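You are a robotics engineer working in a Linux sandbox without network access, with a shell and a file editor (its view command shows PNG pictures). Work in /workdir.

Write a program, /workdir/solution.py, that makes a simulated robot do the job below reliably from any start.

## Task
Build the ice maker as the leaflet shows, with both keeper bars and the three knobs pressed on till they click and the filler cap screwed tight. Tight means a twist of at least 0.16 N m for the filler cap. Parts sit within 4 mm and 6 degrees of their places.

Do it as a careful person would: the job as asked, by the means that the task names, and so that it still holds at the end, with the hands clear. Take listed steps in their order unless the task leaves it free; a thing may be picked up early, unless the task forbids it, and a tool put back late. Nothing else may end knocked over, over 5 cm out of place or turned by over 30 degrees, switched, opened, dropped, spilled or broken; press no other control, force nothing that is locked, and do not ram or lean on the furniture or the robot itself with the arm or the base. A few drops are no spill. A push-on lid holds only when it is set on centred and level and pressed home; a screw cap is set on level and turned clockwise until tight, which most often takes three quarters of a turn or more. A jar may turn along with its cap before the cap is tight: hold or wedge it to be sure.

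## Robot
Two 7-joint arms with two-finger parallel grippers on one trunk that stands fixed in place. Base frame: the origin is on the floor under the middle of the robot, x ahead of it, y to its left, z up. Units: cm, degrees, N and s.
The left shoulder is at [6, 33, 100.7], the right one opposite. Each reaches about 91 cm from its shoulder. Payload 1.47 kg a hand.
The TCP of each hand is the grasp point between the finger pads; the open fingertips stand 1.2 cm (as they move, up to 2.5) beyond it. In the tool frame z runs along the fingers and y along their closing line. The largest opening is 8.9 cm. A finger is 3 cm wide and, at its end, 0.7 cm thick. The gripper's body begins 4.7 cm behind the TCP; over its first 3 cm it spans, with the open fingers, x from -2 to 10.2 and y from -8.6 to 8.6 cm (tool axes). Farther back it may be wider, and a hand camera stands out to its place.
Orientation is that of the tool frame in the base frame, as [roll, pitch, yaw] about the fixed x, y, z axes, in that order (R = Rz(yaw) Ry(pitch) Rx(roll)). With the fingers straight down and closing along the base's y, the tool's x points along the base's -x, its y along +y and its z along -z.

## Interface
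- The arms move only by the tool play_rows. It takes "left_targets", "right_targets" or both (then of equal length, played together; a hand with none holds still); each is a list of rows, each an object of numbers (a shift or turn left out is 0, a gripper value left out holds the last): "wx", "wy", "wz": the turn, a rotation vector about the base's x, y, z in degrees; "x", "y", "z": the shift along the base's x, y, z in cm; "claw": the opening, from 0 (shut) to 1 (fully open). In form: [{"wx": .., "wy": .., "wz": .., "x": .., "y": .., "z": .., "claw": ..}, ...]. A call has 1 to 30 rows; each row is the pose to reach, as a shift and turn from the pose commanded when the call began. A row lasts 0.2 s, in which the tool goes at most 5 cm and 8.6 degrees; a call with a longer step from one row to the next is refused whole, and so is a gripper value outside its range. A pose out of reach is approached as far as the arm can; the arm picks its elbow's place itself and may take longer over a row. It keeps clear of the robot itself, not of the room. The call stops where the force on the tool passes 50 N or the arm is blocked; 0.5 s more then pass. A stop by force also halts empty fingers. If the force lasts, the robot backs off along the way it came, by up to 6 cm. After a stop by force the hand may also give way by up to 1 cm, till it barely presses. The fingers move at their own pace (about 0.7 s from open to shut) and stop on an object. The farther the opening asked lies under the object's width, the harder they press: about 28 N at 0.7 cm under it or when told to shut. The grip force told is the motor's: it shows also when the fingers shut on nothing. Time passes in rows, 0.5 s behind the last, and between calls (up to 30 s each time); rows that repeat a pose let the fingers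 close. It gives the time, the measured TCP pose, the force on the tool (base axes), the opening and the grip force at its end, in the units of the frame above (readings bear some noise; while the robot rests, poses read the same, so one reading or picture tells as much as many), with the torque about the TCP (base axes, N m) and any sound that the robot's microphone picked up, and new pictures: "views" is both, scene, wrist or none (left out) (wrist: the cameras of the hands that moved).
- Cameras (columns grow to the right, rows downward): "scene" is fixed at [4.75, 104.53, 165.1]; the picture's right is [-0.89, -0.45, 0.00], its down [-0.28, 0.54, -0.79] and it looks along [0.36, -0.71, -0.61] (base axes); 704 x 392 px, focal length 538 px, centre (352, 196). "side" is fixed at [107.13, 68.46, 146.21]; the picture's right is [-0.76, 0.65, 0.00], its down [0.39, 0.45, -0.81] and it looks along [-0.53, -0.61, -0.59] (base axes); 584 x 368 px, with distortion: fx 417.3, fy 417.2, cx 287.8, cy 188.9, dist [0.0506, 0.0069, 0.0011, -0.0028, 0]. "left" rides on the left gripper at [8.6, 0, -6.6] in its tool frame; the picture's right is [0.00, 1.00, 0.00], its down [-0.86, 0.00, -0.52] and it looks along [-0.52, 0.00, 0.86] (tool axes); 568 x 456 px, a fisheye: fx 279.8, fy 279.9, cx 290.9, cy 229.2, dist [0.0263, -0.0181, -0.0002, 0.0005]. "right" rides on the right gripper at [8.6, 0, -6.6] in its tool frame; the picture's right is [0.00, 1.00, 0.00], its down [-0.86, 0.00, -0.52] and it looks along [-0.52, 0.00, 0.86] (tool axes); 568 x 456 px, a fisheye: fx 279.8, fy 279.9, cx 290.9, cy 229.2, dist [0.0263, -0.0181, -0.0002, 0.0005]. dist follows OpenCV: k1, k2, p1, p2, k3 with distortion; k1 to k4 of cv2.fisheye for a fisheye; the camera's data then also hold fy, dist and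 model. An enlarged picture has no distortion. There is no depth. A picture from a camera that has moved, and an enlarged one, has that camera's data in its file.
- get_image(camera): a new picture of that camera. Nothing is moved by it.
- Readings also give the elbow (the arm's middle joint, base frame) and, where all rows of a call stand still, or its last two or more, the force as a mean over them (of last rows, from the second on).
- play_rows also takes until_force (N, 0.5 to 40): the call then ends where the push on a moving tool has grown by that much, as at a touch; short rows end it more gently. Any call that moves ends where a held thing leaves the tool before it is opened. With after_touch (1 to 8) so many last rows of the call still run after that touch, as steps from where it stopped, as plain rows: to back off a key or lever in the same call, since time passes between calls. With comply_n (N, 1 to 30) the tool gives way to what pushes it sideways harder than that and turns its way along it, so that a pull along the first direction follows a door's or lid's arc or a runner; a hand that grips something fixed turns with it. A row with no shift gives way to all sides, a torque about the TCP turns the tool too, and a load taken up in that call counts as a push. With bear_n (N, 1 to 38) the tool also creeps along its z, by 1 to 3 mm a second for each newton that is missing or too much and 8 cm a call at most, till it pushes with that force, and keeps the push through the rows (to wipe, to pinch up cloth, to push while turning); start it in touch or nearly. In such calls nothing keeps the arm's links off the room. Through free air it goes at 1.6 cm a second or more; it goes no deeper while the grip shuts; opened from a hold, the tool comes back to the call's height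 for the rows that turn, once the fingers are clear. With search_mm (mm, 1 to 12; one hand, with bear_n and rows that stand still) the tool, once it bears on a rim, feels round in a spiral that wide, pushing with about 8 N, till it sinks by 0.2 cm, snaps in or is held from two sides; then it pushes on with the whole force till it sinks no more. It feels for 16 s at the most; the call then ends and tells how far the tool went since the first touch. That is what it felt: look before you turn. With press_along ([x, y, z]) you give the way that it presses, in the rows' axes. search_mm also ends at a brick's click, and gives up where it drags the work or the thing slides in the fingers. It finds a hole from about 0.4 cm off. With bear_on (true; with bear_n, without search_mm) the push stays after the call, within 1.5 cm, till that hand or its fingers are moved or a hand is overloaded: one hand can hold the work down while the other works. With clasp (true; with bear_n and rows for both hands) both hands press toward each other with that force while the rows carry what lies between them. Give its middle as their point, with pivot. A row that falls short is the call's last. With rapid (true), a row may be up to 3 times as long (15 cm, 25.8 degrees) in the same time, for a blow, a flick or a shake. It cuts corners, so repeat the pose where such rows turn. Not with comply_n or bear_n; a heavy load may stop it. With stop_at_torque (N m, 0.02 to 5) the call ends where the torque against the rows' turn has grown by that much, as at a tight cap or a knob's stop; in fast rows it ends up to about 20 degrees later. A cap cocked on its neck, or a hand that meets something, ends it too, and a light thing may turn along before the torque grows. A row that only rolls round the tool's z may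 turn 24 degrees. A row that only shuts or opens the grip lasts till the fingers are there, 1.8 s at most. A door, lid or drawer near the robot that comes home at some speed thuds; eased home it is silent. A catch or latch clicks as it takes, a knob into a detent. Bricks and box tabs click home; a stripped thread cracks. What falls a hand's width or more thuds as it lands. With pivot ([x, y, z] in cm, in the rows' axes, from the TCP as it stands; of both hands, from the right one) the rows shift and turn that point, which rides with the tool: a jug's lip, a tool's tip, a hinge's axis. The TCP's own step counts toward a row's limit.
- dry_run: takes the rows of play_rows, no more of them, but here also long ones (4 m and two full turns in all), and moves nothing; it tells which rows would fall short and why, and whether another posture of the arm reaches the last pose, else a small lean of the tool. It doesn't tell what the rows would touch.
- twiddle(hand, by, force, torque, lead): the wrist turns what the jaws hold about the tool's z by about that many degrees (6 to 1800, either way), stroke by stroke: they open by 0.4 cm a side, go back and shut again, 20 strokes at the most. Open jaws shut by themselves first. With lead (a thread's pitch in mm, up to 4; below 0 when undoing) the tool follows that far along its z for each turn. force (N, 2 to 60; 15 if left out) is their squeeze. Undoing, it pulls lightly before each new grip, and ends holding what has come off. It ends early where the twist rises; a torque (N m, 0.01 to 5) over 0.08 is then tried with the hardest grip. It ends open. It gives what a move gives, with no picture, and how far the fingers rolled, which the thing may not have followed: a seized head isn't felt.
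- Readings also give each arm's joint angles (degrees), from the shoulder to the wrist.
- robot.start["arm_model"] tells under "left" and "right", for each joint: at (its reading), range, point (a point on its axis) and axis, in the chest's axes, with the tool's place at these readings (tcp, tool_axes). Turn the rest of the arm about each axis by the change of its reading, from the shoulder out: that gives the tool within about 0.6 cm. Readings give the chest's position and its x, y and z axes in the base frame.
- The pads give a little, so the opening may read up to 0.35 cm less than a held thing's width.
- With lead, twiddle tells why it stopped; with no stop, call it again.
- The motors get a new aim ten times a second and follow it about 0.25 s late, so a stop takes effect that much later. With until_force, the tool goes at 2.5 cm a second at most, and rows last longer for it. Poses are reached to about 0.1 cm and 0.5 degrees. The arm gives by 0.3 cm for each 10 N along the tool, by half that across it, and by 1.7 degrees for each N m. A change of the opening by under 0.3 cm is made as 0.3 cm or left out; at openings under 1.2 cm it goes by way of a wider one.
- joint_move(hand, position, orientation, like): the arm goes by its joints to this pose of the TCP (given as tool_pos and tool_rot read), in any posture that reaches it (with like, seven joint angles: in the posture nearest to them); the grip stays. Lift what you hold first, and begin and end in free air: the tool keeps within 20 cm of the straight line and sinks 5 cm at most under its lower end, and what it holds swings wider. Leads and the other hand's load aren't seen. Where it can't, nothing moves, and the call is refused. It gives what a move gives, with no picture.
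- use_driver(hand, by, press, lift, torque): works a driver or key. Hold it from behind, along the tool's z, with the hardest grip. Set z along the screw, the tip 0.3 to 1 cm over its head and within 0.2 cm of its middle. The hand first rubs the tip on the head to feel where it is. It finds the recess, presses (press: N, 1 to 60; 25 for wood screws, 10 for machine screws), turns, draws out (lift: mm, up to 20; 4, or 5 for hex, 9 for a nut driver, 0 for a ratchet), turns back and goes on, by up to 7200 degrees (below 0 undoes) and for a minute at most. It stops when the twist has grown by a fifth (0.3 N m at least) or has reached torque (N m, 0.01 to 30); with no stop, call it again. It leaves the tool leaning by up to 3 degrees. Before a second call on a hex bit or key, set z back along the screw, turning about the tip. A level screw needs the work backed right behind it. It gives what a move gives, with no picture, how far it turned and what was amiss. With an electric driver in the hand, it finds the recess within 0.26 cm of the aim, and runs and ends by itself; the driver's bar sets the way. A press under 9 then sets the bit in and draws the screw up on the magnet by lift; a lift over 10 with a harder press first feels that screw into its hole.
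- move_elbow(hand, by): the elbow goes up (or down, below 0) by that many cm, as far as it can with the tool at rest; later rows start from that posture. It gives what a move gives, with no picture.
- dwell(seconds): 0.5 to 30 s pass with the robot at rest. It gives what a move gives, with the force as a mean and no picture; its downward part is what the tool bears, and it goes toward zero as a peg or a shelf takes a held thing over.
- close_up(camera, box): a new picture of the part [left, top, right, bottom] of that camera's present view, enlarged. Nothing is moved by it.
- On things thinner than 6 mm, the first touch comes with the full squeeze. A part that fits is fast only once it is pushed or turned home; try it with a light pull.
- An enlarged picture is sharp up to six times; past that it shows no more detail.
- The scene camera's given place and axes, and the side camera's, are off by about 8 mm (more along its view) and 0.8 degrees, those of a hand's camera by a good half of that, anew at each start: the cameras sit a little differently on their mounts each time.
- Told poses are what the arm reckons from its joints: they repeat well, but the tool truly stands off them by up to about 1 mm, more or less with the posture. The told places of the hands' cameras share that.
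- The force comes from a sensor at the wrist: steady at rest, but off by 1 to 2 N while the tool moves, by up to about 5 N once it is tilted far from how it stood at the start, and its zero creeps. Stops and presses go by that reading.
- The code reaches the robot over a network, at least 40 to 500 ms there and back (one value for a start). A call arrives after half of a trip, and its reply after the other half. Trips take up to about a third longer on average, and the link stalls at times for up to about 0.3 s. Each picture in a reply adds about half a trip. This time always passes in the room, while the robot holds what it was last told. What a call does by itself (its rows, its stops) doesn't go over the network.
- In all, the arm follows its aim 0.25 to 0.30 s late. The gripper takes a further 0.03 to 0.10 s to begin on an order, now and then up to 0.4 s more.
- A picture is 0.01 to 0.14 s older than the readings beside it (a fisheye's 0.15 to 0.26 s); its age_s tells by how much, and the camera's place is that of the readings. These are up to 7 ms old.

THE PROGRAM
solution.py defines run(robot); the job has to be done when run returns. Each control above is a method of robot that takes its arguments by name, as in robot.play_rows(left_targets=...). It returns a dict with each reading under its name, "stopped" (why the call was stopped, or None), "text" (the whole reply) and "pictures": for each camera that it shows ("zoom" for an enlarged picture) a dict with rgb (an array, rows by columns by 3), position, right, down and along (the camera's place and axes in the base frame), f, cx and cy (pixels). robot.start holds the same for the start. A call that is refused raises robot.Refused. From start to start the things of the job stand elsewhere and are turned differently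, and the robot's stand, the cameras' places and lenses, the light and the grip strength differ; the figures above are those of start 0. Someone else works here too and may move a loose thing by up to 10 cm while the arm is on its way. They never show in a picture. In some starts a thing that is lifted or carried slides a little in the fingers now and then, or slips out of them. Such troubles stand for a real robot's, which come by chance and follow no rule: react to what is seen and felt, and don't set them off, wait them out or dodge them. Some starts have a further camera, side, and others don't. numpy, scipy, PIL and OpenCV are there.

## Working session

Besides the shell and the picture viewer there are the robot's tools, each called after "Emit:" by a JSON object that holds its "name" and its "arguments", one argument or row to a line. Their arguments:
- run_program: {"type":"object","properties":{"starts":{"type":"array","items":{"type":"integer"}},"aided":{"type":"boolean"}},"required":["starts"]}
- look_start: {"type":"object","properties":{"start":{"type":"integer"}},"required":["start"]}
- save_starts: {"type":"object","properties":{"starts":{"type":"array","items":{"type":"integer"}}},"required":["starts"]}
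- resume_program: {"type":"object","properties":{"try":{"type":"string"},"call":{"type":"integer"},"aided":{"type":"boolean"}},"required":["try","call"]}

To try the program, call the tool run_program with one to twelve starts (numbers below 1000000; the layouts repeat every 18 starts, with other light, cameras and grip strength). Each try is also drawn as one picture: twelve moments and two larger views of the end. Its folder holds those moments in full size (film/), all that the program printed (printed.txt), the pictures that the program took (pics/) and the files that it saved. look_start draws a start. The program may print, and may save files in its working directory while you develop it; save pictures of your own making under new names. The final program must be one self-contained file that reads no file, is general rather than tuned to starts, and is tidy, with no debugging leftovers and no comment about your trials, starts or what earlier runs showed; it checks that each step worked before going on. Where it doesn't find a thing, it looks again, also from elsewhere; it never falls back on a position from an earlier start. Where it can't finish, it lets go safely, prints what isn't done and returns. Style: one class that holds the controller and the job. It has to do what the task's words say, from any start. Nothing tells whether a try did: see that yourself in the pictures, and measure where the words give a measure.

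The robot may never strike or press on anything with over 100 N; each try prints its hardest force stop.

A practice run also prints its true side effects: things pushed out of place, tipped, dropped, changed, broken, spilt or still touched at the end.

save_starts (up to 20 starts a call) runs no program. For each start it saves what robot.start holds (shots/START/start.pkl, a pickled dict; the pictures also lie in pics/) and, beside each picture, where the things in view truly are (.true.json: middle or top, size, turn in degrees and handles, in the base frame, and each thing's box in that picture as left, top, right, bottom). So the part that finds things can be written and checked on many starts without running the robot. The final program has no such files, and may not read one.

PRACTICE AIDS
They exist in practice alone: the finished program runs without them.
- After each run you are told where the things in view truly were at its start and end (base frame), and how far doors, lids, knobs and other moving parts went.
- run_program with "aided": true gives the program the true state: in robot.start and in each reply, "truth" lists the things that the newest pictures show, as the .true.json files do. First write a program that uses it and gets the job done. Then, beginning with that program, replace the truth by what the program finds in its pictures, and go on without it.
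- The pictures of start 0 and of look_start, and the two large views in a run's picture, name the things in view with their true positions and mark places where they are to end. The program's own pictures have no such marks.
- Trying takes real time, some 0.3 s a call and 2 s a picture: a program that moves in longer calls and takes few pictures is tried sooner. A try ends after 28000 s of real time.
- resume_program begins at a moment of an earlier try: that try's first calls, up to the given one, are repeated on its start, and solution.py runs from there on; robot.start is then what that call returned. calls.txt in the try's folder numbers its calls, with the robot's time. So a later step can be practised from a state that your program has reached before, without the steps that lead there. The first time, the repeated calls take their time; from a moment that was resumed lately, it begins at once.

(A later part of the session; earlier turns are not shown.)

```bash
cd /workdir && sed -n 1,480p p3_job.py
```

```text
# ---------------------------------------------------------------------------- the parts

def grips(place, headings, width, leans=(0, 12, 24)):
    """Tool poses in a part's axes. A lean adds reach and leaves the fingertips where they are."""
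    tip = fingertip(width)
    return [downward(vec(*place) + Z * (1.5 * np.sin(np.radians(lean)) - tip), heading, lean)
            @ pose(-tip * Z) for lean in leans for heading in headings]


def part(name, shape, hand, grips, opening, width, twins=(0,), base=0, aim=(0, 0, 7), back=0):
    """`opening` and `width` are the jaws' before and in the grip, `twins` the yaws at which the
    part is the same, `base` its origin's height over what it lies on. It is aimed from `aim` off
    its seat, and `back` farther from the camera, so that both show."""
    places = shape.edges[:, :3]
    size = np.ptp(places, axis=0)
    is_round, is_long = len(twins) > 2, size.max() > 10
    step = 360 if is_round else 3 if is_long else 15
    return Record(name=name, shape=shape, hand=hand, grips=grips, opening=opening, width=width,
                  twins=twins, base=base, aim=vec(*aim), back=back, is_round=is_round,
                  is_long=is_long, apart=max(2.5, 0.8 * size[:2].min()), widest=width + 0.3,
                  yaws=range(0, 360 // len(twins), step))


def extent(part, m):
    return carried(m, part.shape.edges[:, :3])


def fallen(upright, tilt, middle, width, tipping=80, yaw=0):
    """A part that has come to lie tilted about the x axis, and is righted by `tipping` it back.

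    Its origin is the point `middle` at which it is gripped: a round part across that axis, with a
    hand that leans, and a long part, which is first turned by `yaw`, with a hand that rolls.
    """
    lie = pose(turn=X * tilt) @ pose(turn=Z * yaw) @ pose(-vec(*middle))
    on_end = tilt == 180 or upright is KNOB
    if upright.is_long:
        holds = [pose(turn=X * (tilt - 90)) @ downward((0, 0, 0), heading) for heading in (0, 180)]
    else:
        holds = [downward((0, 0, 0), 90, -25), downward((0, 0, 0), 270, tipping - 25)][:2 - on_end]
    way = part(upright.name, placed(upright.shape, lie), upright.hand,
               [hold @ pose((0.3 - fingertip(width)) * Z) for hold in holds], width + 2, width,
               ANY_YAW if on_end else (0,), base=-extent(upright, lie)[:, 2].min())
    way.tipping = tipping
    return way


def hemmed_in(way):
    """A small part that lies too near the frame for its usual grips. A leaning hand takes it from
    any side, whichever way it lies, to lay it down elsewhere."""
    places = way.shape.edges[:, :3]
    foot = (places.min(0) + places.max(0)) / 2 * (1, 1, 0) - way.base * Z
    holds = [downward(foot + height * Z, heading, lean) @ pose(-2.1 * Z)
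             for lean, height in ((-25, 1.3), (35, 1.5), (55, 1.75))
             for heading in range(0, 360, 15)]
    way = part(way.name, way.shape, way.hand, holds, np.ptp(places, axis=0).max() + 2.4, 1.0,
               base=way.base)
    way.tipping, way.widest = 0, way.opening - 0.5
    return way


ANY_YAW = range(0, 360, 30)
FRAME = part("frame", frame_model(), "left",
             grips((0, 6.3, 8.7), (0, 180), 1.4) + grips((0, -6.3, 8.7), (0, 180), 1.4),
             4.5, 1.4)
FRAME_BY_WALL = part(FRAME.name, FRAME.shape, "left",
                     grips((-10.4, 0, 12.6), (90, 270), 0.4, (0,))
                     + grips((10.4, 0, 12.6), (90, 270), 0.4, (0,)), 2.5, 0.4)
DRAWER = part("drawer", drawer_model(), "left", grips((0, -7.15, 3.6), (0, 180), 1.7, (0, 12)),
              4.0, 1.68, aim=(0, -15.4, 0.9))
TRAY = part("tray", tray_model(), "right", grips((0, 0, 4.8), (270, 90), 0.4),
            2.5, 0.4, aim=(0, 0, 6))
BAR = part("keeper bar", bar_model(), "right", grips((0, 0, 2.75), (180,), 1.4),
           2.8, 1.4, (0, 180), aim=(0, 0, 3.6))
KNOB = part("knob", knob_model(), "right",
            grips((0, -0.4, 1.55), (270,), 2.7, (0, 25)) + grips((0, -0.4, 1.55), (90,), 2.7, (0,)),
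            4.2, 2.68, base=1.39, aim=(0, -3.6, 0))
COVER = part("cover", cover_model(), "left", grips((0, 0, 4.5), (270, 90), 4.2),
             6.5, 4.2, (0, 180), back=6)
STRAINER = part("strainer", strainer_model(), "right", grips((0, 0, 4.3), (215,), 1.0),
                3.0, 1.0, ANY_YAW, back=4)
CAP = part("filler cap", cap_model(), "right", grips((0, 0, 2.9), (215,), 4.9),
           7.5, 4.92, ANY_YAW, back=4)
CAP_ON_NECK = part(CAP.name, CAP.shape, "left", grips((0, 0, 2.9), (205,), 4.9, (0,)), 6.5, 4.92)

UPRIGHT = {p.name: p for p in (FRAME, DRAWER, TRAY, BAR, KNOB, COVER, STRAINER, CAP)}
FALLEN = [fallen(KNOB, 90, (0, 0, 0), 2.7), fallen(KNOB, -90, (0, 0, 0), 2.7),
          fallen(STRAINER, 73, (0, 0, 1.6), 3.85), fallen(STRAINER, 141, (0, 0, 1.6), 3.85),
          fallen(CAP, 90, (0, 0, 1.55), 4.92), fallen(CAP, 180, (0, 0, 1.55), 4.92),
          fallen(TRAY, 81, (1.2, 0, 1.1), 2.15, 35, 90),
          fallen(TRAY, 81, (-1.2, 0, 1.1), 2.15, 35, -90),
          fallen(BAR, 90, (0, 0, 0.6), 1.15, 52)]

COLUMNS = (6.6, 0, -6.6)
SEATS = {  # in the frame's axes
    DRAWER.name: [pose((0, 0, 0.5))],
    TRAY.name: [pose((x, 0, 6.55)) for x in COLUMNS],
    BAR.name: [pose((0, y, 9.2)) for y in (6.3, -6.3)],
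    KNOB.name: [pose((x, -8.7, 8.33)) for x in COLUMNS],
    COVER.name: [pose((0, 0, 10.2))],
    STRAINER.name: [pose((0, 0, 12.68))],
    CAP.name: [pose((0, 0, 13.75))],  # before it is turned down
}
SHAFT = shaft_model()
HANDLE = placed(DRAWER.shape, SEATS[DRAWER.name][0]).solids
FOOTPRINT = rectangle(-10.6, 10.6, -7, 7)
FRAME_BULK = [box(-10.6, 10.6, -9.8, 7, 0, 12)]
FRAME_FILL = [box(-10.6, 10.6, -7, 7, 0, 9.2), box(-10.6, -8.6, -7, 7, 0, 12),
              box(8.6, 10.6, -7, 7, 0, 12)]
CUP_PITCH = 2.6  # a tray shifted by this much looks much the same
TABLE_HEIGHT = 74.0
BOARD = 0.8  # thickness of the boards that the parts come on
PRESS_FORCE = 37  # at which a press without a click is given up
CAP_TORQUE = 0.25  # N m, with a margin over what counts as tight
POSE_SCATTER = (0.04, 0.1)  # cm and degrees, of the hand's told pose
ON_PARTS, ON_FRAME = 2.8, (6.5, 9, 12.3)  # heights at which a falling part may come to rest
LOW = 4.5  # height under which a part lies on the table or on another part, not on the frame
OVER_PARTS = 6  # height at which a carried part clears the others
CELL = 0.5  # of the map of the table
WRIST = 24.7  # behind the TCP
WORK_RANGE = 71  # level distance from a shoulder within which the seats are to lie
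EASY_SPAN = 32, 66  # level distances from shoulder to wrist at which the arm works freely
LEAST_SPAN = 22  # under this one the arm folds and swings its elbow out

# `swivel` (right and left on the table) keeps the elbow up and off the wall, `posture` starts the
# search for joint angles, and `branch` tells which way the first three joints are to turn.
ARMS = {
    "left": Record(shoulder=vec(6, 33, 0), park=downward((42, 48, 104), 180), swivel=(15, 15),
                   posture=(-50, 15, 50, 110, -10, 70, 0), branch=(0, 0, 0)),
    "right": Record(shoulder=vec(6, -33, 0), park=downward((42, -30, 104), 180), swivel=(62, 38),
                    posture=(-90, -55, 95, 110, 55, 75, 0), branch=(-90, -55, 95)),
}
ZONES = {"left": (-11, 70), "right": (-41, 29)}  # along y, clear of the wall and the parked hand


def outward(hand, tool):
    """The level way from the shoulder to the wrist."""
    return (carried(tool, -WRIST * Z) - ARMS[hand].shoulder) * (1, 1, 0)


def overreach(hand, places):
    """By how much the far seats of a frame at these places are out of a hand's range."""
    spans = norm((places + 6.6 * X - ARMS[hand].shoulder)[..., :2], axis=-1)
    return np.maximum(0, spans - WORK_RANGE)


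def away_from_camera(tool):
    return -unit(tool[:3, 0] * (1, 1, 0))


def above(grasp):
    """The tool pose from which the camera has a part in sight that is gripped at `grasp`."""
    return shifted(grasp, 7 * Z + 3 * away_from_camera(grasp))


# ---------------------------------------------------------------------------- the job

class IceMakerJob:
    """Drives the two arms through the steps of the leaflet."""

    def __init__(self, robot):
        self.robot = robot
        self.state = robot.start
        self.troubles = RuntimeError, LookupError, robot.Refused
        self.mounts = dict.fromkeys(ARMS, CAMERA_MOUNT)
        self.zones = dict(ZONES)
        self.table = TABLE_HEIGHT
        self.wood = None  # the blueness below which a pixel shows the table
        self.grid = table_grid((55, 5), 50, self.table, CELL)
        self.seen = self.bare = None  # maps of the table
        self.edge = None  # x of the table's near edge
        self.frame = None
        self.stand = None  # where the frame was set down
        self.built = []  # (part, seat)
        self.loose = []  # records of part, pose and score
        self.held = None  # record of part, pose in the tool, and where it was taken
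        self.left_at = None  # where the part in work left the hand
        self.upset = False  # whether parts in work may lie on a wrong side or on other things
        self.missed = []  # poses at which a grip for the part in work has failed
        self.vacant = []  # flat places that parts were taken from
        self.way_out = None  # (hand, tool pose) to go back to after a setback
        self.clicked = False  # whether a click was heard since the part in work was aimed
        self.cap_tight = False

    # ------------------------------------------------------------------------ kinematics

    def tool(self, hand):
        m = pose(self.state[f"{hand}_tool_pos"])
        m[:3, :3] = Rotation.from_euler("xyz", self.state[f"{hand}_tool_rot"], True).as_matrix()
        return m

    def opening(self, hand):
        return self.state[f"{hand}_gripper_width"]

    def chain(self, hand, angles):
        """The joints' places and axes, and the tool's pose, at these joint angles."""
        arm = self.robot.start["arm_model"][hand]
        m, places, axes = pose(self.state["chest position"]), [], []
        for at, point, axis, angle in zip(arm["at"], arm["point"], arm["axis"], angles):
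            places.append(carried(m, point))
            axes.append(m[:3, :3] @ axis)
            m = m @ pose(point, unit(vec(*axis)) * (angle - at)) @ pose(-vec(*point))
        tool = pose(arm["tcp"])
        tool[:3, :3] = np.transpose(arm["tool_axes"])
        return np.array(places), np.array(axes), m @ tool

    def joints_for(self, hand, goal):
        """Joint angles that reach a tool pose with some room to spare, or None."""
        right, left = self.zones[hand]
        if (not all(right < y < left for y in carried(goal, [0 * Z, -WRIST * Z])[:, 1])
                or norm(outward(hand, goal)) < LEAST_SPAN):
            return None
        angles = vec(*ARMS[hand].posture)
        swing = np.radians(np.interp(goal[1, 3], (-15, 5), ARMS[hand].swivel))
        for _ in range(60):
            places, axes, tool = self.chain(hand, angles)
            turn = turn_of(goal @ inv(tool))
            if abs(turn @ axes[6]) > 20:
                angles[6] += turn @ axes[6]
                continue
            miss = np.r_[goal[:3, 3] - tool[:3, 3], 30 * np.radians(turn),
                         10 * (swing - swivel(places))]
            if abs(miss).max() < 0.05:
                return self.best_branch(hand, angles)
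            nudged = [places + 1e-4 * np.cross(axis, places - place) * (np.arange(7) > j)[:, None]
                      for j, (place, axis) in enumerate(zip(places, axes))]
            jacobian = np.r_[np.cross(axes, tool[:3, 3] - places).T, 30 * axes.T,
                             [[1e5 * (swivel(p) - swivel(places)) for p in nudged]]]
            step = np.degrees(np.linalg.solve(jacobian.T @ jacobian + 0.5 * np.eye(7),
                                              jacobian.T @ miss))
            angles += step * min(1, 15 / abs(step).max())
        return None

    def best_branch(self, hand, angles):
        """Of the two ways that the shoulder gives one posture, the one that this arm keeps to."""
        low, high = np.transpose(self.robot.start["arm_model"][hand]["range"])
        twin = angles * (1, -1, 1, 1, 1, 1, 1) + (180, 0, 180, 0, 0, 0, 0)
        angles = min(((a + 180) % 360 - 180 for a in (angles, twin)),
                     key=lambda a: norm(a[:3] - ARMS[hand].branch))
        usable = (angles > low + 6).all() and (angles < high - 6).all() and angles[3] > 22
        return angles if usable else None

    def reaches(self, hand, *goals):
        return all(self.joints_for(hand, goal) is not None for goal in goals)

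    def within_reach(self, hand, goal):
        """The pose, shifted into the arm's range as far as needed, and the joint angles for it."""
        middle = ARMS[hand].shoulder + 45 * X * (norm(outward(hand, goal)) < 45)
        way = unit((middle - goal[:3, 3]) * (1, 1, 0))
        for distance in range(0, 22, 2):
            angles = self.joints_for(hand, shifted(goal, way * distance))
            if angles is not None:
                return shifted(goal, way * distance), angles
        raise RuntimeError("out of reach")

    def route(self, hand, goal, rider):
        """Tool poses toward a goal, along which a pose that rides in the hand goes straight.

        They turn the way that the wrist allows, and keep the arm from folding or stretching.
        """
        start = self.tool(hand)
        end, angles = self.within_reach(hand, goal)
        spin = heading_of(end) - heading_of(start)
        wrist_axis = self.chain(hand, angles)[1][6]
        roll = (angles[6] - self.state[f"{hand}_joint angles"][6]) * np.sign(wrist_axis[2])
        spin += 360 * round((roll - spin) / 360)
        steps = 2 + int(max(abs(spin) / 6.4, norm((end - start)[:2, 3]) / 2.4))
        path = [spun(between(start @ rider, spun(end @ rider, -spin), share), spin * share)
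                @ inv(rider) for share in np.linspace(0, 1, steps)]
        spans = np.linspace(norm(outward(hand, start)), norm(outward(hand, end)), steps)
        for m, even in zip(path, spans):
            span = norm(outward(hand, m))
            allowed = np.clip(span, min(even, EASY_SPAN[0]), max(even, EASY_SPAN[1]))
            m[:3, 3] += unit(outward(hand, m)) * (allowed - span)
        return path

    # ------------------------------------------------------------------------ motion

    def command(self, control, **arguments):
        """Has the robot act, keeps its readings and listens for a click."""
        self.state = getattr(self.robot, control)(**arguments)
        self.clicked |= any(line.startswith("heard") and ("snap" in line or "click" in line)
                            for line in self.state["text"].splitlines())

    def move(self, hand, *goals, pace=3.0, spin=6.5, rest=1, opening=None, **options):
        """Goes straight through these tool poses; tells whether something stopped it.

        `pace` and `spin` are the longest shift and turn of a row; `rest` rows stand at the end.
        """
        path, last = [], self.tool(hand)
        for goal in goals:
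            distance, angle = gap(last, goal)
            n = int(max(distance / pace, angle / spin)) + 1
            path += [between(last, goal, k / n) for k in range(1, n + 1)]
            last = goal
        path += [last] * rest
        while path:
            start, rows = self.tool(hand), []
            while path and len(rows) < 30 and gap(start, path[0])[1] < 170:
                m = path.pop(0)
                step = np.r_[m[:3, 3] - start[:3, 3], turn_of(m @ inv(start))]
                rows.append(dict(zip(("x", "y", "z", "wx", "wy", "wz"), step.tolist())))
            if opening is not None:
                rows[0]["claw"] = opening / FULL_OPENING
            self.command("play_rows", **{f"{hand}_targets": rows}, **options)
            if self.state["stopped"]:
                return True
        return False

    def go(self, hand, *goals, **options):
        """A move that must arrive."""
        if self.move(hand, *goals, **options):
            raise RuntimeError(self.state["stopped"])
        if not is_near(self.tool(hand), goals[-1], 2, 5):
            raise RuntimeError("the arm fell short")

    def settle(self, hand, goal):
        for _ in range(3):
            if not is_near(self.tool(hand), goal, 0.04, 0.25):
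                self.go(hand, goal)

    def nudge(self, **shifts):
        """Shifts the aims of the named hands, however far a load holds the hands off them."""
        n = int(max(map(norm, shifts.values())) / 0.3) + 1
        shares = np.minimum(np.arange(1, n + 3) / n, 1)
        self.command("play_rows", **{
            f"{hand}_targets": [dict(zip("xyz", (share * shift).tolist())) for share in shares]
            for hand, shift in shifts.items()})

    def set_opening(self, hand, opening):
        self.command("play_rows", **{f"{hand}_targets": [{"claw": opening / FULL_OPENING}]})

    def fly(self, hand, goal, opening=None):
        """Takes the empty hand to a pose: straight if near, else through the free air above."""
        if not is_near(self.tool(hand), goal, 8, 30):
            ceiling = self.table + 24
            if self.tool(hand)[2, 3] < ceiling - 1:
                start = self.tool(hand)
                self.move(hand, shifted(start, Z * min(6, ceiling - start[2, 3])),
                          self.within_reach(hand, raised_to(start, ceiling))[0], pace=4, rest=0)
            high, angles = self.within_reach(hand, raised_to(goal, ceiling))
            orientation = Rotation.from_matrix(high[:3, :3]).as_euler("xyz", True)
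            try:
                self.command("joint_move", hand=hand, position=high[:3, 3].tolist(),
                             orientation=orientation.tolist(), like=angles.tolist())
            except self.robot.Refused:
                self.move(hand, *self.route(hand, high, pose())[1:])
            if self.state["stopped"]:
                raise RuntimeError(self.state["stopped"])
        self.go(hand, goal, pace=4, opening=opening)

    def approach(self, part, tool):
        """Takes the hand, opened for a part, to a pose or as near above it as the frame allows."""
        if part is not FRAME:
            tool = self.cleared(tool, hand_outline(part.opening, part.opening), Z, 0.5)
        self.fly(part.hand, tool, part.opening)

    def park(self, hand):
        if gap(self.tool(hand), ARMS[hand].park)[0] > 2:
            self.fly(hand, ARMS[hand].park)

    # ------------------------------------------------------------------------ looking

    def look(self, hand, points, margin):
        """An enlarged picture from the hand's camera that takes in these points and a margin."""
        lens = self.robot.start["pictures"][hand]
        tool = self.tool(hand)
        rays = carried(inv(tool @ self.mounts[hand]), points)
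        depths = np.maximum(rays[:, 2:], 3)
        low = np.maximum(((rays[:, :2] - margin) / depths).min(0), (-1.3, -1.3))
        high = np.minimum(((rays[:, :2] + margin) / depths).max(0), (1.3, 0.7))
        low, high = np.minimum(low, high - 0.35), np.maximum(high, low + 0.35)
        flat = np.dstack(np.meshgrid(*np.linspace(low, high, 5).T))
        off_axis = norm(flat, axis=2, keepdims=True) + 1e-9
        pixels = (lens["cx"], lens["cy"]) + lens["f"] * flat * np.arctan(off_axis) / off_axis
        corners = vec(pixels[:, 0, 0].max(), pixels[0, :, 1].max(),
                      pixels[:, -1, 0].min(), pixels[-1, :, 1].min())
        corners = corners.clip(0, lens["rgb"].shape[1::-1] * 2)
        reply = self.robot.close_up(camera=hand, box=corners.astype(int).tolist())
        return make_view(reply["pictures"]["zoom"], tool, self.mounts[hand], self.opening(hand))

    def overview(self, hand, x, y, height=44):
        """A wide picture from above a place on the table."""
        self.park("left" if hand == "right" else "right")
        tool = downward((x, y, self.table + height), 180, 20) @ pose(-CAMERA_MOUNT[:3, 3])
        self.fly(hand, self.within_reach(hand, tool)[0], FULL_OPENING)
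        return self.look(hand, [(x, y, self.table)], 0.62 * height)

    def hover(self, part, at, grasp):
        """A close picture of a part, from above the pose in which it is gripped."""
        self.approach(part, above(grasp))
        return self.look(part.hand, extent(part, at), 2)

    def view_frame(self, hand, heading, lean):
        """A picture of the whole frame, with the hand at this heading and lean."""
        tool = downward(carried(self.frame, 6 * Z), heading, lean) @ pose(-CAMERA_MOUNT[:3, 3])
        tool = shifted(tool, -26 * (tool @ CAMERA_MOUNT)[:3, 2])
        self.fly(hand, self.within_reach(hand, tool)[0], FULL_OPENING)
        return self.look(hand, extent(FRAME, self.frame), 1.5)

    def assembly(self, whole=False):
        """A model of what is built. Unless `whole`, parts with play only hide the others."""
        members = [(p is BAR or p is COVER or whole, placed(p.shape, seat))
                   for p, seat in self.built]
        members += [(True, placed(SHAFT, seat)) for p, seat in self.built if p is TRAY]
        return joined([FRAME.shape] + [shape for firm, shape in members if firm],
                      [shape for firm, shape in members if not firm])

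    def in_the_way(self):
        return [] if self.frame is None else [(self.assembly(), self.frame)]

    def cleared(self, tool, body, way, margin):
        """The tool pose, shifted along a way until these points of it are clear of the assembly."""
        solids = FRAME_BULK + self.assembly().solids
        while clearance(carried(inv(self.frame) @ tool, body), solids) < margin:
            tool = shifted(tool, way)
        return tool

    def grounded(self, view, part, m):
        """A low pose moved along the line of sight onto the table or a board, or else None."""
        ray, rise = m[:3, 3] - view.camera[:3, 3], m[2, 3] - part.base - self.table
        on_table, on_board = (levelled(shifted(m, ray * (height - rise) / ray[2]))
                              for height in (0, BOARD))
        if (self.upset and rise < LOW
                and self.room_at(self.room_map(self.bare), extent(part, on_table)) > -1):
            return on_table
        return on_table if rise < BOARD / 2 else on_board if rise < 2 * BOARD else None

    def measure(self, view, part, guess):
        """The best fit of a loose part that lies about at the guess, if it is a plausible one.

        It is taken to lie level, on the table or a board, unless another pose fits clearly better.
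        """
        def tilted(m, shift, tilt):
            tilts = tilt * (part is not BAR) + 0.1, tilt * (part is not KNOB) + 0.1
            return fit(view, part.shape, m, (0.5, 0.5, shift, *tilts, turn), others, m)

        others = [] if part is FRAME else self.in_the_way()
        yaws, turn = ((0, 180) if part is TRAY else (0,)), 3
        if not part.is_long and not part.is_round:
            yaws, turn = range(0, 360, 45), 15
        best = level = best_of(fit(view, part.shape, spun(levelled(guess), yaw),
                                   (0.5, 0.5, 0.4, 0.2, 0.2, turn), others) for yaw in yaws)
        if level and part is not FRAME:
            ground = self.grounded(view, part, level.pose)
            flat = ground is not None and fit(view, part.shape, ground,
                                              (0.3, 0.3, 0.02, 0.1, 0.1, turn / 3), others)
            turned = spun(guess, yaw_of(level.pose) - yaw_of(guess))
            best = favoured(flat, level, tilted(turned, 0.4, 3 if part.is_long else 10))
            if best.agreement < 0.75 and self.upset:
                best = favoured(best, tilted(guess, 0.8, 10), tilted(best.pose, 0.8, 10))
        if not best or best.agreement < 0.5:
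            return None
        is_sharp = best.agreement > 0.85 and best.count > 90  # then glare may wash the colour out
        if best.tint < (0.2 if is_sharp else 0.55) and part is not DRAWER:
            return None
        best.part = part
        return None if others and self.is_illusion(view, best) else best

    def is_over_frame(self, part, m, front=7):
        x, y, _ = extent(part, inv(self.frame) @ m).mean(0)
        return abs(x) < 10.6 and -front < y < 7

    def can_rest(self, found):
        """Whether a find lies on something. The bar's model matches many long edges of the frame,
        so a bar up there must also be grey all along and be borne on both sides of its middle."""
        points = extent(found.part, inv(self.frame) @ found.pose)
        is_bar, along = found.part.name == BAR.name, found.part.shape.edges[:, 0]
        if points[:, 2].min() < LOW:
            return not (is_bar and self.is_over_frame(found.part, found.pose))
        sides = (points[along < 1], points[along > -1]) if is_bar else (points,)
        return (self.is_over_frame(found.part, found.pose, 9.8)
                and (not is_bar or found.tint > 0.94)
                and all(clearance(side, self.assembly().solids) < 0.9 for side in sides))

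    def is_illusion(self, view, found):
        """Whether a find is a piece of the assembly, or lies where it cannot be."""
        name, back = found.part.name, inv(self.frame)
        seats = [self.frame @ seat for kind, seat in self.built if kind.name == name]
        marks = carried(back @ found.pose, found.part.shape.marks)
        behind = hidden(marks, carried(back, view.camera[:3, 3]), self.assembly().solids, 0.05)
```

```bash
cd /workdir && sed -n 481,900p p3_job.py
```

```text
        return (behind.mean() > 0.6 or any(gap(found.pose, seat)[0] < 2.5 for seat in seats)
                or (name == KNOB.name and clearance(marks, HANDLE) < 0.3)
                or sum(gap(found.pose, m)[0] < 1 for m in self.missed) > 1 + (found.score > 1.2)
                or found.pose[0, 3] < self.edge - 1 or not self.can_rest(found))

    def is_convincing(self, found):
        """Whether a find from close by is one to act on. Long straight edges match other things
        more easily, and so does any blue part among the trays."""
        part = found.part
        if part.name == BAR.name:
            needed = 1.1 if part is BAR else 1.2
        elif part.shape.colour == "blue" and found.pose[2, 3] - part.base > self.table + LOW:
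            needed = 1.03
        else:
            needed = 1.0 if part is TRAY or part is COVER else 0.9
        return found.score > needed and (found.key is None or found.key > 0.4)

    def spot(self, view, part, regions, count):
        """The likeliest parts of a kind in regions (height, centre, radius) of a picture."""
        ways = [UPRIGHT[part.name]] + [w for w in FALLEN if self.upset and w.name == part.name]
        guesses = [(way, guess) for way in ways for height, *region in regions
                   if height < LOW or way is TRAY or way.name != TRAY.name
                   for guess in scan(view, way.shape, pose(Z * (self.table + way.base + height)),
                                     *region, way.yaws, count + 3)]
        if part is DRAWER:  # its model also matches the frame's walls
            guesses = [(way, m) for way, m in guesses if norm((m - self.frame)[:2, 3]) > 9]
        return distinct(filter(None, (self.measure(view, *guess) for guess in guesses)),
                        part.apart)[:count]

    def in_view(self, view):
        """The centre and radius of the table's part that a picture shows."""
        height, width = view.image.shape[:2]
        ray = view.camera[:3, :3] @ np.r_[(vec(width, height) / 2 - view.centre) / view.f, 1]
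        depth = (self.table - view.camera[2, 3]) / ray[2]
        return view.camera[:3, 3] + ray * depth, min(36, 0.6 * depth * width / view.f)

    def missing(self, part):
        return len(SEATS[part.name]) - sum(p is part for p, _ in self.built)

    def known(self, part):
        return [thing for thing in self.loose if thing.part.name == part.name]

    def take_note(self, view, part):
        """Adds what a picture shows of a kind of part to the list of loose things."""
        regions = [(0.6, *self.in_view(view))]
        if self.upset:
            regions.append((ON_PARTS, *self.in_view(view)))
        if self.upset and part is not KNOB and part is not DRAWER:
            regions += [(height, self.frame[:2, 3], 13) for height in ON_FRAME]
        count = self.missing(part) + self.upset
        self.loose += self.spot(view, part, regions, count)
        if self.left_at is not None:
            self.loose += filter(None, [self.measure(view, part, self.left_at)])
        self.keep_best(part, count)

    def keep_best(self, part, count):
        best = distinct(self.known(part), part.apart)[:count]
        self.loose = [thing for thing in self.loose if thing.part.name != part.name] + best

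    def sweep(self, hand, near):
        """Wide pictures of the whole bench, beginning near a place."""
        yield self.overview(hand, max(near[0], self.edge + 8), np.clip(near[1], *self.zones[hand]),
                            height=32)
        ys = (-28, -12, 4) if hand == "right" else (6, 24, 42)
        places = [vec(self.edge + x, y) for x in (10, 26) for y in ys]
        for place in sorted(places, key=lambda place: norm(place - near[:2])):
            yield self.overview(hand, *place, height=36)

    def fit_frame(self, view, guess, spread, others=()):
        spreads = spread, spread, 0.04, 0.1, 0.1, 4 * spread
        return fit(view, self.assembly(), guess, spreads, others)

    def track(self, view, others=(), spread=0.5):
        """Updates the frame's pose from a picture; tells whether it showed where expected."""
        found = self.fit_frame(view, self.frame, spread, others)
        if not found or found.agreement < 0.65 or found.count < 40:
            return False
        self.frame = levelled(found.pose, self.table)
        return True

    def find_frame(self, hand):
        """Looks for the frame, with all that is in it, round its last place."""
        for view in self.sweep(hand, self.frame[:3, 3]):
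            guesses = scan(view, self.assembly(whole=True), pose(Z * self.table), self.frame[:2, 3],
                           25, yaw_of(self.frame) + np.arange(-87, 90, 3), 6)
            fits = filter(None, (self.fit_frame(view, m, 0.5) for m in [self.frame, *guesses]))
            found = best_of(found for found in fits if found.count > 180)
            if found and found.agreement > (0.55 if is_near(found.pose, self.frame, 1, 4) else 0.8):
                self.frame = levelled(found.pose, self.table)
                return
        raise RuntimeError("the frame is not to be seen")

    def calibrate(self, hand, angles):
        """Finds how the camera sits on the hand, from views of the frame at these (heading, lean).

        This also gives the frame's pose and the table's height. Returns the views.
        """
        views = [self.view_frame(hand, heading, lean) for heading, lean in angles]
        mount, frame = self.mounts[hand], self.frame
        table_doubt = 0.15 if self.table == TABLE_HEIGHT else 0.03

        def misses(values, shots):
            error, standing = pose(values[:3], values[3:6]), pose(values[6:9], Z * values[9])
            rows = [values[:6] / 0.5, [(values[8] - self.table) / table_doubt]]
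            for view, found in shots:
                m = view.camera @ inv(error) @ inv(view.camera) @ standing
                miss = np.r_[m[:3, 3] - found.pose[:3, 3], turn_of(m @ inv(found.pose))]
                scatter = inv(found.certainty) + np.diag(np.repeat(POSE_SCATTER, 3) ** 2)
                rows.append(np.linalg.solve(np.linalg.cholesky(scatter), miss))
            return np.concatenate(rows)

        for spread in ((0.7, 0.7, 0.6, 1, 1, 2), (0.15, 0.15, 0.15, 0.4, 0.4, 0.4)):
            shots = [(view, fit(view, FRAME.shape, frame, spread)) for view in views]
            shots = [(view, found) for view, found in shots if found and found.agreement > 0.6]
            best = least_squares(misses, np.r_[np.zeros(6), frame[:3, 3], yaw_of(frame)],
                                 args=(shots,))
            mount, frame = mount @ pose(best.x[:3], best.x[3:6]), pose(best.x[6:9], Z * best.x[9])
            for view in views:
                view.camera = view.tool @ mount
        if len(shots) < 3 or best.cost > 40:
            raise RuntimeError("the views of the frame disagree")
        self.mounts[hand], self.frame, self.table = mount, frame, frame[2, 3]
        return views

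    # ------------------------------------------------------------------------ the table

    def shows_table(self, view, points):
        return blueness(sample(view.image, project(view, points)[None])[0]) < self.wood

    def chart(self, view):
        """Enters in the map where a picture shows bare table."""
        points = self.grid.reshape(-1, 3)
        seen = in_sight(view, points, [(FRAME.shape.solids, self.frame, 0.8)])
        bare = blueness(sample(view.image, project(view, self.grid))) < self.wood
        self.seen |= seen.reshape(bare.shape)
        self.bare |= seen.reshape(bare.shape) & bare

    def covered(self, m, hx, hy):
        """The cells of the map under a rectangle of these half sizes."""
        return (abs(carried(inv(m), self.grid)[..., :2]) < (hx, hy)).all(2)

    def room_map(self, bare):
        """For each cell the distance to the nearest obstacle; below zero within one."""
        free = cv2.medianBlur((bare | (self.grid[..., 0] < self.edge + 1.5)).astype(np.uint8), 3)
        outside, inside = (cv2.distanceTransform(m, cv2.DIST_L2, 3) for m in (free, 1 - free))
        return CELL * (outside - inside)

    def room_at(self, room, points):
        cells = np.round((points[..., :2] - self.grid[0, 0, :2]) / CELL).astype(int)
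        cells = cells.clip(0, len(room) - 1)
        return room[cells[..., 1], cells[..., 0]].min(-1)

    def free_place(self, yaw, wish, front, hand="left"):
        """A pose for the frame on bare table near a wished place, with room `front` cm ahead of
        it and within reach of the hand that is to work there."""
        drawers = [self.covered(thing.pose, 11, 9) for thing in self.loose if thing.part is DRAWER]
        taken = np.any([np.zeros_like(self.bare), *drawers], axis=0)
        now, later = self.room_map(self.bare & ~taken), self.room_map(self.bare | taken)
        best, places = None, vec(*wish, self.table) + rectangle(-2, 14, -16, 20)
        stretch = overreach(hand, places)
        for turn in (0, -8, 8, -16, 16):
            spin = pose(turn=Z * (yaw + turn))
            under = self.room_at(now, places[:, None] + carried(spin, FOOTPRINT))
            ahead = self.room_at(later, places[:, None]
                                 + carried(spin, rectangle(-10.2, 10.2, -7 - front, -7)))
            cost = 20 * np.maximum(0, 1.5 - under) + 3 * np.maximum(0, 1.5 - ahead) + 3 * stretch \
                + abs(places[:, :2] - wish) @ (0.5, 0.1) + abs(turn) / 8
            if best is None or cost.min() < best[0]:
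                best = cost.min(), under[cost.argmin()], shifted(spin, places[cost.argmin()])
        if best[1] < 0.4:
            raise RuntimeError("no room for the frame")
        return best[2]

    def faces_right(self, views):
        """Whether the drawer opening is on the side it is taken to be: the table shows through."""
        flipped, votes = self.frame @ pose(turn=Z * 180), 0
        for view in views:
            for sign, m, other in ((1, self.frame, flipped), (-1, flipped, self.frame)):
                points = carried(m, rectangle(-8, 8, -11, -8))
                through = in_sight(view, points, [(FRAME.shape.solids, m, 0.4)]) \
                    & hidden(carried(inv(other), points), carried(inv(other), view.camera[:3, 3]),
                             FRAME.shape.solids[1:2], 0)
                votes += sign * (self.shows_table(view, points) - 0.3)[through].sum()
        return votes >= 0

    def survey(self):
        """Finds the frame, the free table round it and the loose parts."""
        views = []
        for x, y in ((52, 8), (62, 0), (44, 16), (56, 28), (48, -10)):
            views.append(self.overview("left", x, y))
            frames = self.spot(views[-1], FRAME, [(0, *self.in_view(views[-1]))], 1)
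            if frames and frames[0].score > 1:
                break
        else:
            raise RuntimeError("the frame is not to be seen")
        self.frame = levelled(frames[0].pose, self.table)
        self.wood = 0.62 * np.percentile(blueness(views[0].image), 15)
        self.seen, self.bare = np.zeros((2, *self.grid.shape[:2]), bool)
        self.chart(views[0])
        self.edge = self.grid[0, np.argmax(self.bare.sum(0) > 16), 0]
        views.append(self.overview("left", self.edge + 16, self.frame[1, 3] - 14))
        views.append(self.overview("left", self.edge + 22, 34))
        for view in views:
            self.chart(view)
        self.bare |= self.covered(self.frame, 11.6, 8)
        self.bare |= self.covered(self.frame, 18, 14) & ~self.seen
        if not self.faces_right(views):
            self.frame = self.frame @ pose(turn=Z * 180)
        self.loose = []
        for view in views:
            self.take_note(view, DRAWER)
        self.take_note(views[-1], COVER)

    # ------------------------------------------------------------------------ handling

    def elbow_room(self, part, tool, obstacles):
        """How far the open hand and its camera's sight stay from these (model, pose) in a grip."""
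        outline = hand_outline(part.opening, part.width)
        sight = np.linspace((above(tool) @ CAMERA_MOUNT)[:3, 3], tool[:3, 3], 20)[:-4]
        swept = np.r_[carried(tool, outline), carried(above(tool), outline), sight]
        return min([clearance(carried(inv(m), swept), shape.solids) for shape, m in obstacles]
                   + [0.8])

    def room_beside(self, part, tool, frame):
        """The same for a grip beside the assembly, into whose hollows the hand must not reach."""
        filled = Record(solids=self.assembly().solids + FRAME_FILL)
        return self.elbow_room(part, tool, [(filled, frame)])

    def awkwardness(self, part, tool, *later):
        """The cost of little room round the open hand, and of a twisted wrist there and later."""
        obstacles = [(thing.part.shape, thing.pose) for thing in self.loose]
        obstacles += [] if part is FRAME else self.in_the_way()
        twist = sum(angle_between(m[:2, 0], (m[:3, 3] - ARMS[part.hand].shoulder)[:2])
                    for m in (tool, *later))
        return twist / 100 - 6 * self.elbow_room(part, tool, obstacles)

    def plan_grip(self, part, lying, goal=None):
        """The part, its pose (of those that are alike) and a grip that reaches it and the goal."""
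        def tools(start, grip):
            return [start @ grip, goal @ grip] if part is UPRIGHT[part.name] else [start @ grip]

        def cost(option):
            lean, hides_bore = angle_between(option[1][:3, 2], -Z), option[1] is KNOB.grips[-1]
            return self.awkwardness(part, *tools(*option)) + lean / 8 + hides_bore

        options = [(lying @ pose(turn=Z * yaw), grip) for yaw in part.twins for grip in part.grips]
        for option in sorted(options, key=cost):
            places = tools(*option)
            if self.reaches(part.hand, places[0], *(shifted(m, Z * 7) for m in places)):
                return part, *option
        return None

    def plan_pick(self, part, lying, goal):
        """A plan for a grip, or else for drawing the part away from the frame first."""
        def has_room(way, tool):
            return self.room_beside(way, tool, self.frame) > 0.2

        plan = self.plan_grip(part, lying, goal)
        if (part.is_long or lying[2, 3] > self.table + LOW
                or plan and has_room(part, plan[1] @ plan[2])):
            return plan
        way, lying = hemmed_in(part), levelled(lying)
        way.grips = [grip for grip in way.grips if has_room(way, lying @ grip)]
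        return self.plan_grip(way, lying) or plan

    def recognise(self, part, way, lying, grip):
        """The best fit of a part from above a grip or, as the glare differs, from beside it."""
        grasp = lying @ grip
        homeward = ARMS[way.hand].shoulder - grasp[:3, 3]
        aside = grasp[:3, 1] * np.copysign(6, grasp[:2, 1] @ homeward[:2])
        shifts = (0, -CUP_PITCH, CUP_PITCH) if self.upset and part is TRAY else (0,)
        for tool in (grasp, shifted(grasp, aside + 2 * Z)):
            view = self.hover(way, lying, tool)
            fits = [self.measure(view, part, lying @ pose(shift * Y)) for shift in shifts]
            if self.upset and not part.is_long:
                region = lying[2, 3] - part.base - self.table, lying[:2, 3], 6
                fits += self.spot(view, part, [region], 1)
            found = best_of(fits)
            if found and self.is_convincing(found):
                return found
        return None

    def examine(self, part, guess, goal):
        """Measures a loose part from close by. Returns the plan for gripping it, or None."""
        plan = self.plan_pick(part, guess, goal)
        for _ in range(3):
            found = plan and self.recognise(part, *plan)
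            if not found:
                return None
            part, grasp = found.part, plan[1] @ plan[2]
            plan = self.plan_pick(part, found.pose, goal)
            if plan and is_near(grasp, plan[1] @ plan[2], 2.5, 35):
                break
        return plan

    def locate(self, part, goal):
        """Finds a loose part: where it was noted, or else by looking round.

        One that has left the hand comes first, as it may lie in the way of the others.
        """
        views, near = None, vec(self.edge + 20, -20 if part.hand == "right" else 35)
        first = self.frame
        if self.left_at is not None:
            near, first = self.left_at[:3, 3], self.left_at
            if all(gap(thing.pose, first)[0] > 2 for thing in self.known(part)):
                self.take_note(self.overview(part.hand, *near[:2], height=32), part)
        while True:
            if self.known(part):
                thing = min(self.known(part),
                            key=lambda t: norm((t.pose - first)[:2, 3]) - 30 * t.score)
                self.loose = [other for other in self.loose if other is not thing]
                plan = self.examine(thing.part, thing.pose, goal)
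                if plan:
                    return plan
                near = thing.pose[:3, 3]
                if views is not None:
                    continue
            views = views or self.sweep(part.hand, near)
            view = next(views, None)
            if view is None:
                raise LookupError("it is not to be seen")
            self.take_note(view, part)

    def grasp(self, part, lying, grip):
        hand, goal = part.hand, lying @ grip
        ready = goal @ pose(-5 * Z)
        self.approach(part, ready)
        self.way_out = hand, self.tool(hand)
        self.missed.append(lying)
        if self.move(hand, ready, goal, until_force=5):
            if not is_near(self.tool(hand), goal, 0.5, 3):
                raise RuntimeError("the fingers met something")
            self.move(hand, self.tool(hand) @ pose(-0.15 * Z))
        self.set_opening(hand, 0)
        if not part.width - 0.3 < self.opening(hand) < part.widest:
            raise RuntimeError("the grip missed")
        self.missed.pop()
        self.held = Record(part=part, pose=inv(self.tool(hand)) @ lying, source=lying, setbacks=0)
        self.way_out = None
        if part.is_long and hand == "right" and lying[2, 3] < self.table + 1.5 * BOARD:
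            self.vacant.append(lying[:3, 3])

    def holds(self):
        return self.held and self.opening(self.held.part.hand) > self.held.part.width - 0.3

    def held_pose(self):
        return self.tool(self.held.part.hand) @ self.held.pose

    def move_held(self, goal, **options):
        """Moves the held part straight to a pose; tells whether something stopped it."""
        stopped = self.move(self.held.part.hand, goal @ inv(self.held.pose), **options)
        if not self.holds():
            raise RuntimeError("it slipped out")
        return stopped

    def carry(self, goal, lift=OVER_PARTS):
        """Takes the held part over the goal. It goes low and is turned before it reaches the
        frame, so that it takes little harm if it slips."""
        def at_lift(tool):
            return shifted(tool, Z * (self.table + part.base + lift - (tool @ rider)[2, 3]))

        def clear(tool, way):
            return tool if part is FRAME else self.cleared(tool, body, way, 1.5)

        part, rider = self.held.part, self.held.pose
        body = np.r_[extent(part, rider), hand_outline(part.width, part.width)]
        end = goal @ inv(rider)
        end = clear(raised_to(end, at_lift(end)[2, 3]), Z)
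        side = self.frame[:3, 1]
        side = side * np.copysign(1, side @ (ARMS[part.hand].shoulder - self.frame[:3, 3]))
        is_beside = side @ (self.held_pose() - self.frame)[:3, 3] > 7
        gate = clear(at_lift(end), side) if is_beside else end
        path = [clear(at_lift(m), Z) for m in self.route(part.hand, gate, rider)]
        path = [raised_to(m, max(other[2, 3] for other in path[max(0, k - 1):k + 2]))
                for k, m in enumerate(path)]
        self.go(part.hand, self.within_reach(part.hand, path[0])[0], *path[1:],
                raised_to(path[-1], end[2, 3]), self.within_reach(part.hand, end)[0], pace=2.5)

    def aim(self, seat):
        """Holds the part just off its seat, with both measured in one picture."""
        part = self.held.part
        for _ in range(4):
            if self.move_held(self.aim_pose(seat), until_force=6):
                raise RuntimeError("something is in the way")
            self.way_out = part.hand, self.tool(part.hand)
            both = np.r_[extent(part, self.held_pose()), extent(part, self.frame @ seat)]
            view = self.look(part.hand, both, 2 if part.is_long else 4.5)
            self.measure_held(view)
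            hides_frame = part is DRAWER
            if not hides_frame and not self.track(view, [(part.shape, self.held_pose())]):
                raise RuntimeError("the frame is not where it was")
            if is_near(self.held_pose(), self.aim_pose(seat), 0.7, 3):
                return
        raise RuntimeError("the aim does not settle")

    def aim_pose(self, seat):
        part, m = self.held.part, self.frame @ seat
        shift = part.back * away_from_camera(m @ inv(self.held.pose))
        if part is BAR:
            shift = (self.frame - m)[:3, 3] * (0.4, 0.4, 0)
        return shifted(m @ pose(part.aim), shift)

    def measure_held(self, view):
        """Updates how the held part sits between the pads, along which it can slide and turn."""
        part = self.held.part
        spin = 0.5 if part is COVER else 0.05  # only its round neck can turn about the tool's axis
        best = favoured(*(fit(view, part.shape, self.held_pose(),
                              (slide, 0.04, slide, 0.5, turn, max(0.4, spin * turn)),
                              axes=view.tool @ pose(2 * Z))
                          for slide, turn in ((0.05, 1), (0.25, 3), (0.7, 10))))
        if best is None or best.agreement < (0.65 if part is TRAY else 0.5):
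            raise RuntimeError("it does not sit in the fingers as it should")
        self.held.pose = inv(view.tool) @ best.pose

    def lower(self, goal, force=4):
        """Lets the held part down on a pose; returns how far above it the part came to rest."""
        self.settle(self.held.part.hand, shifted(goal, Z * 2.2) @ inv(self.held.pose))
        self.move_held(shifted(goal, -0.4 * Z), pace=0.25, until_force=force)
        return (self.held_pose() - goal)[2, 3]
```

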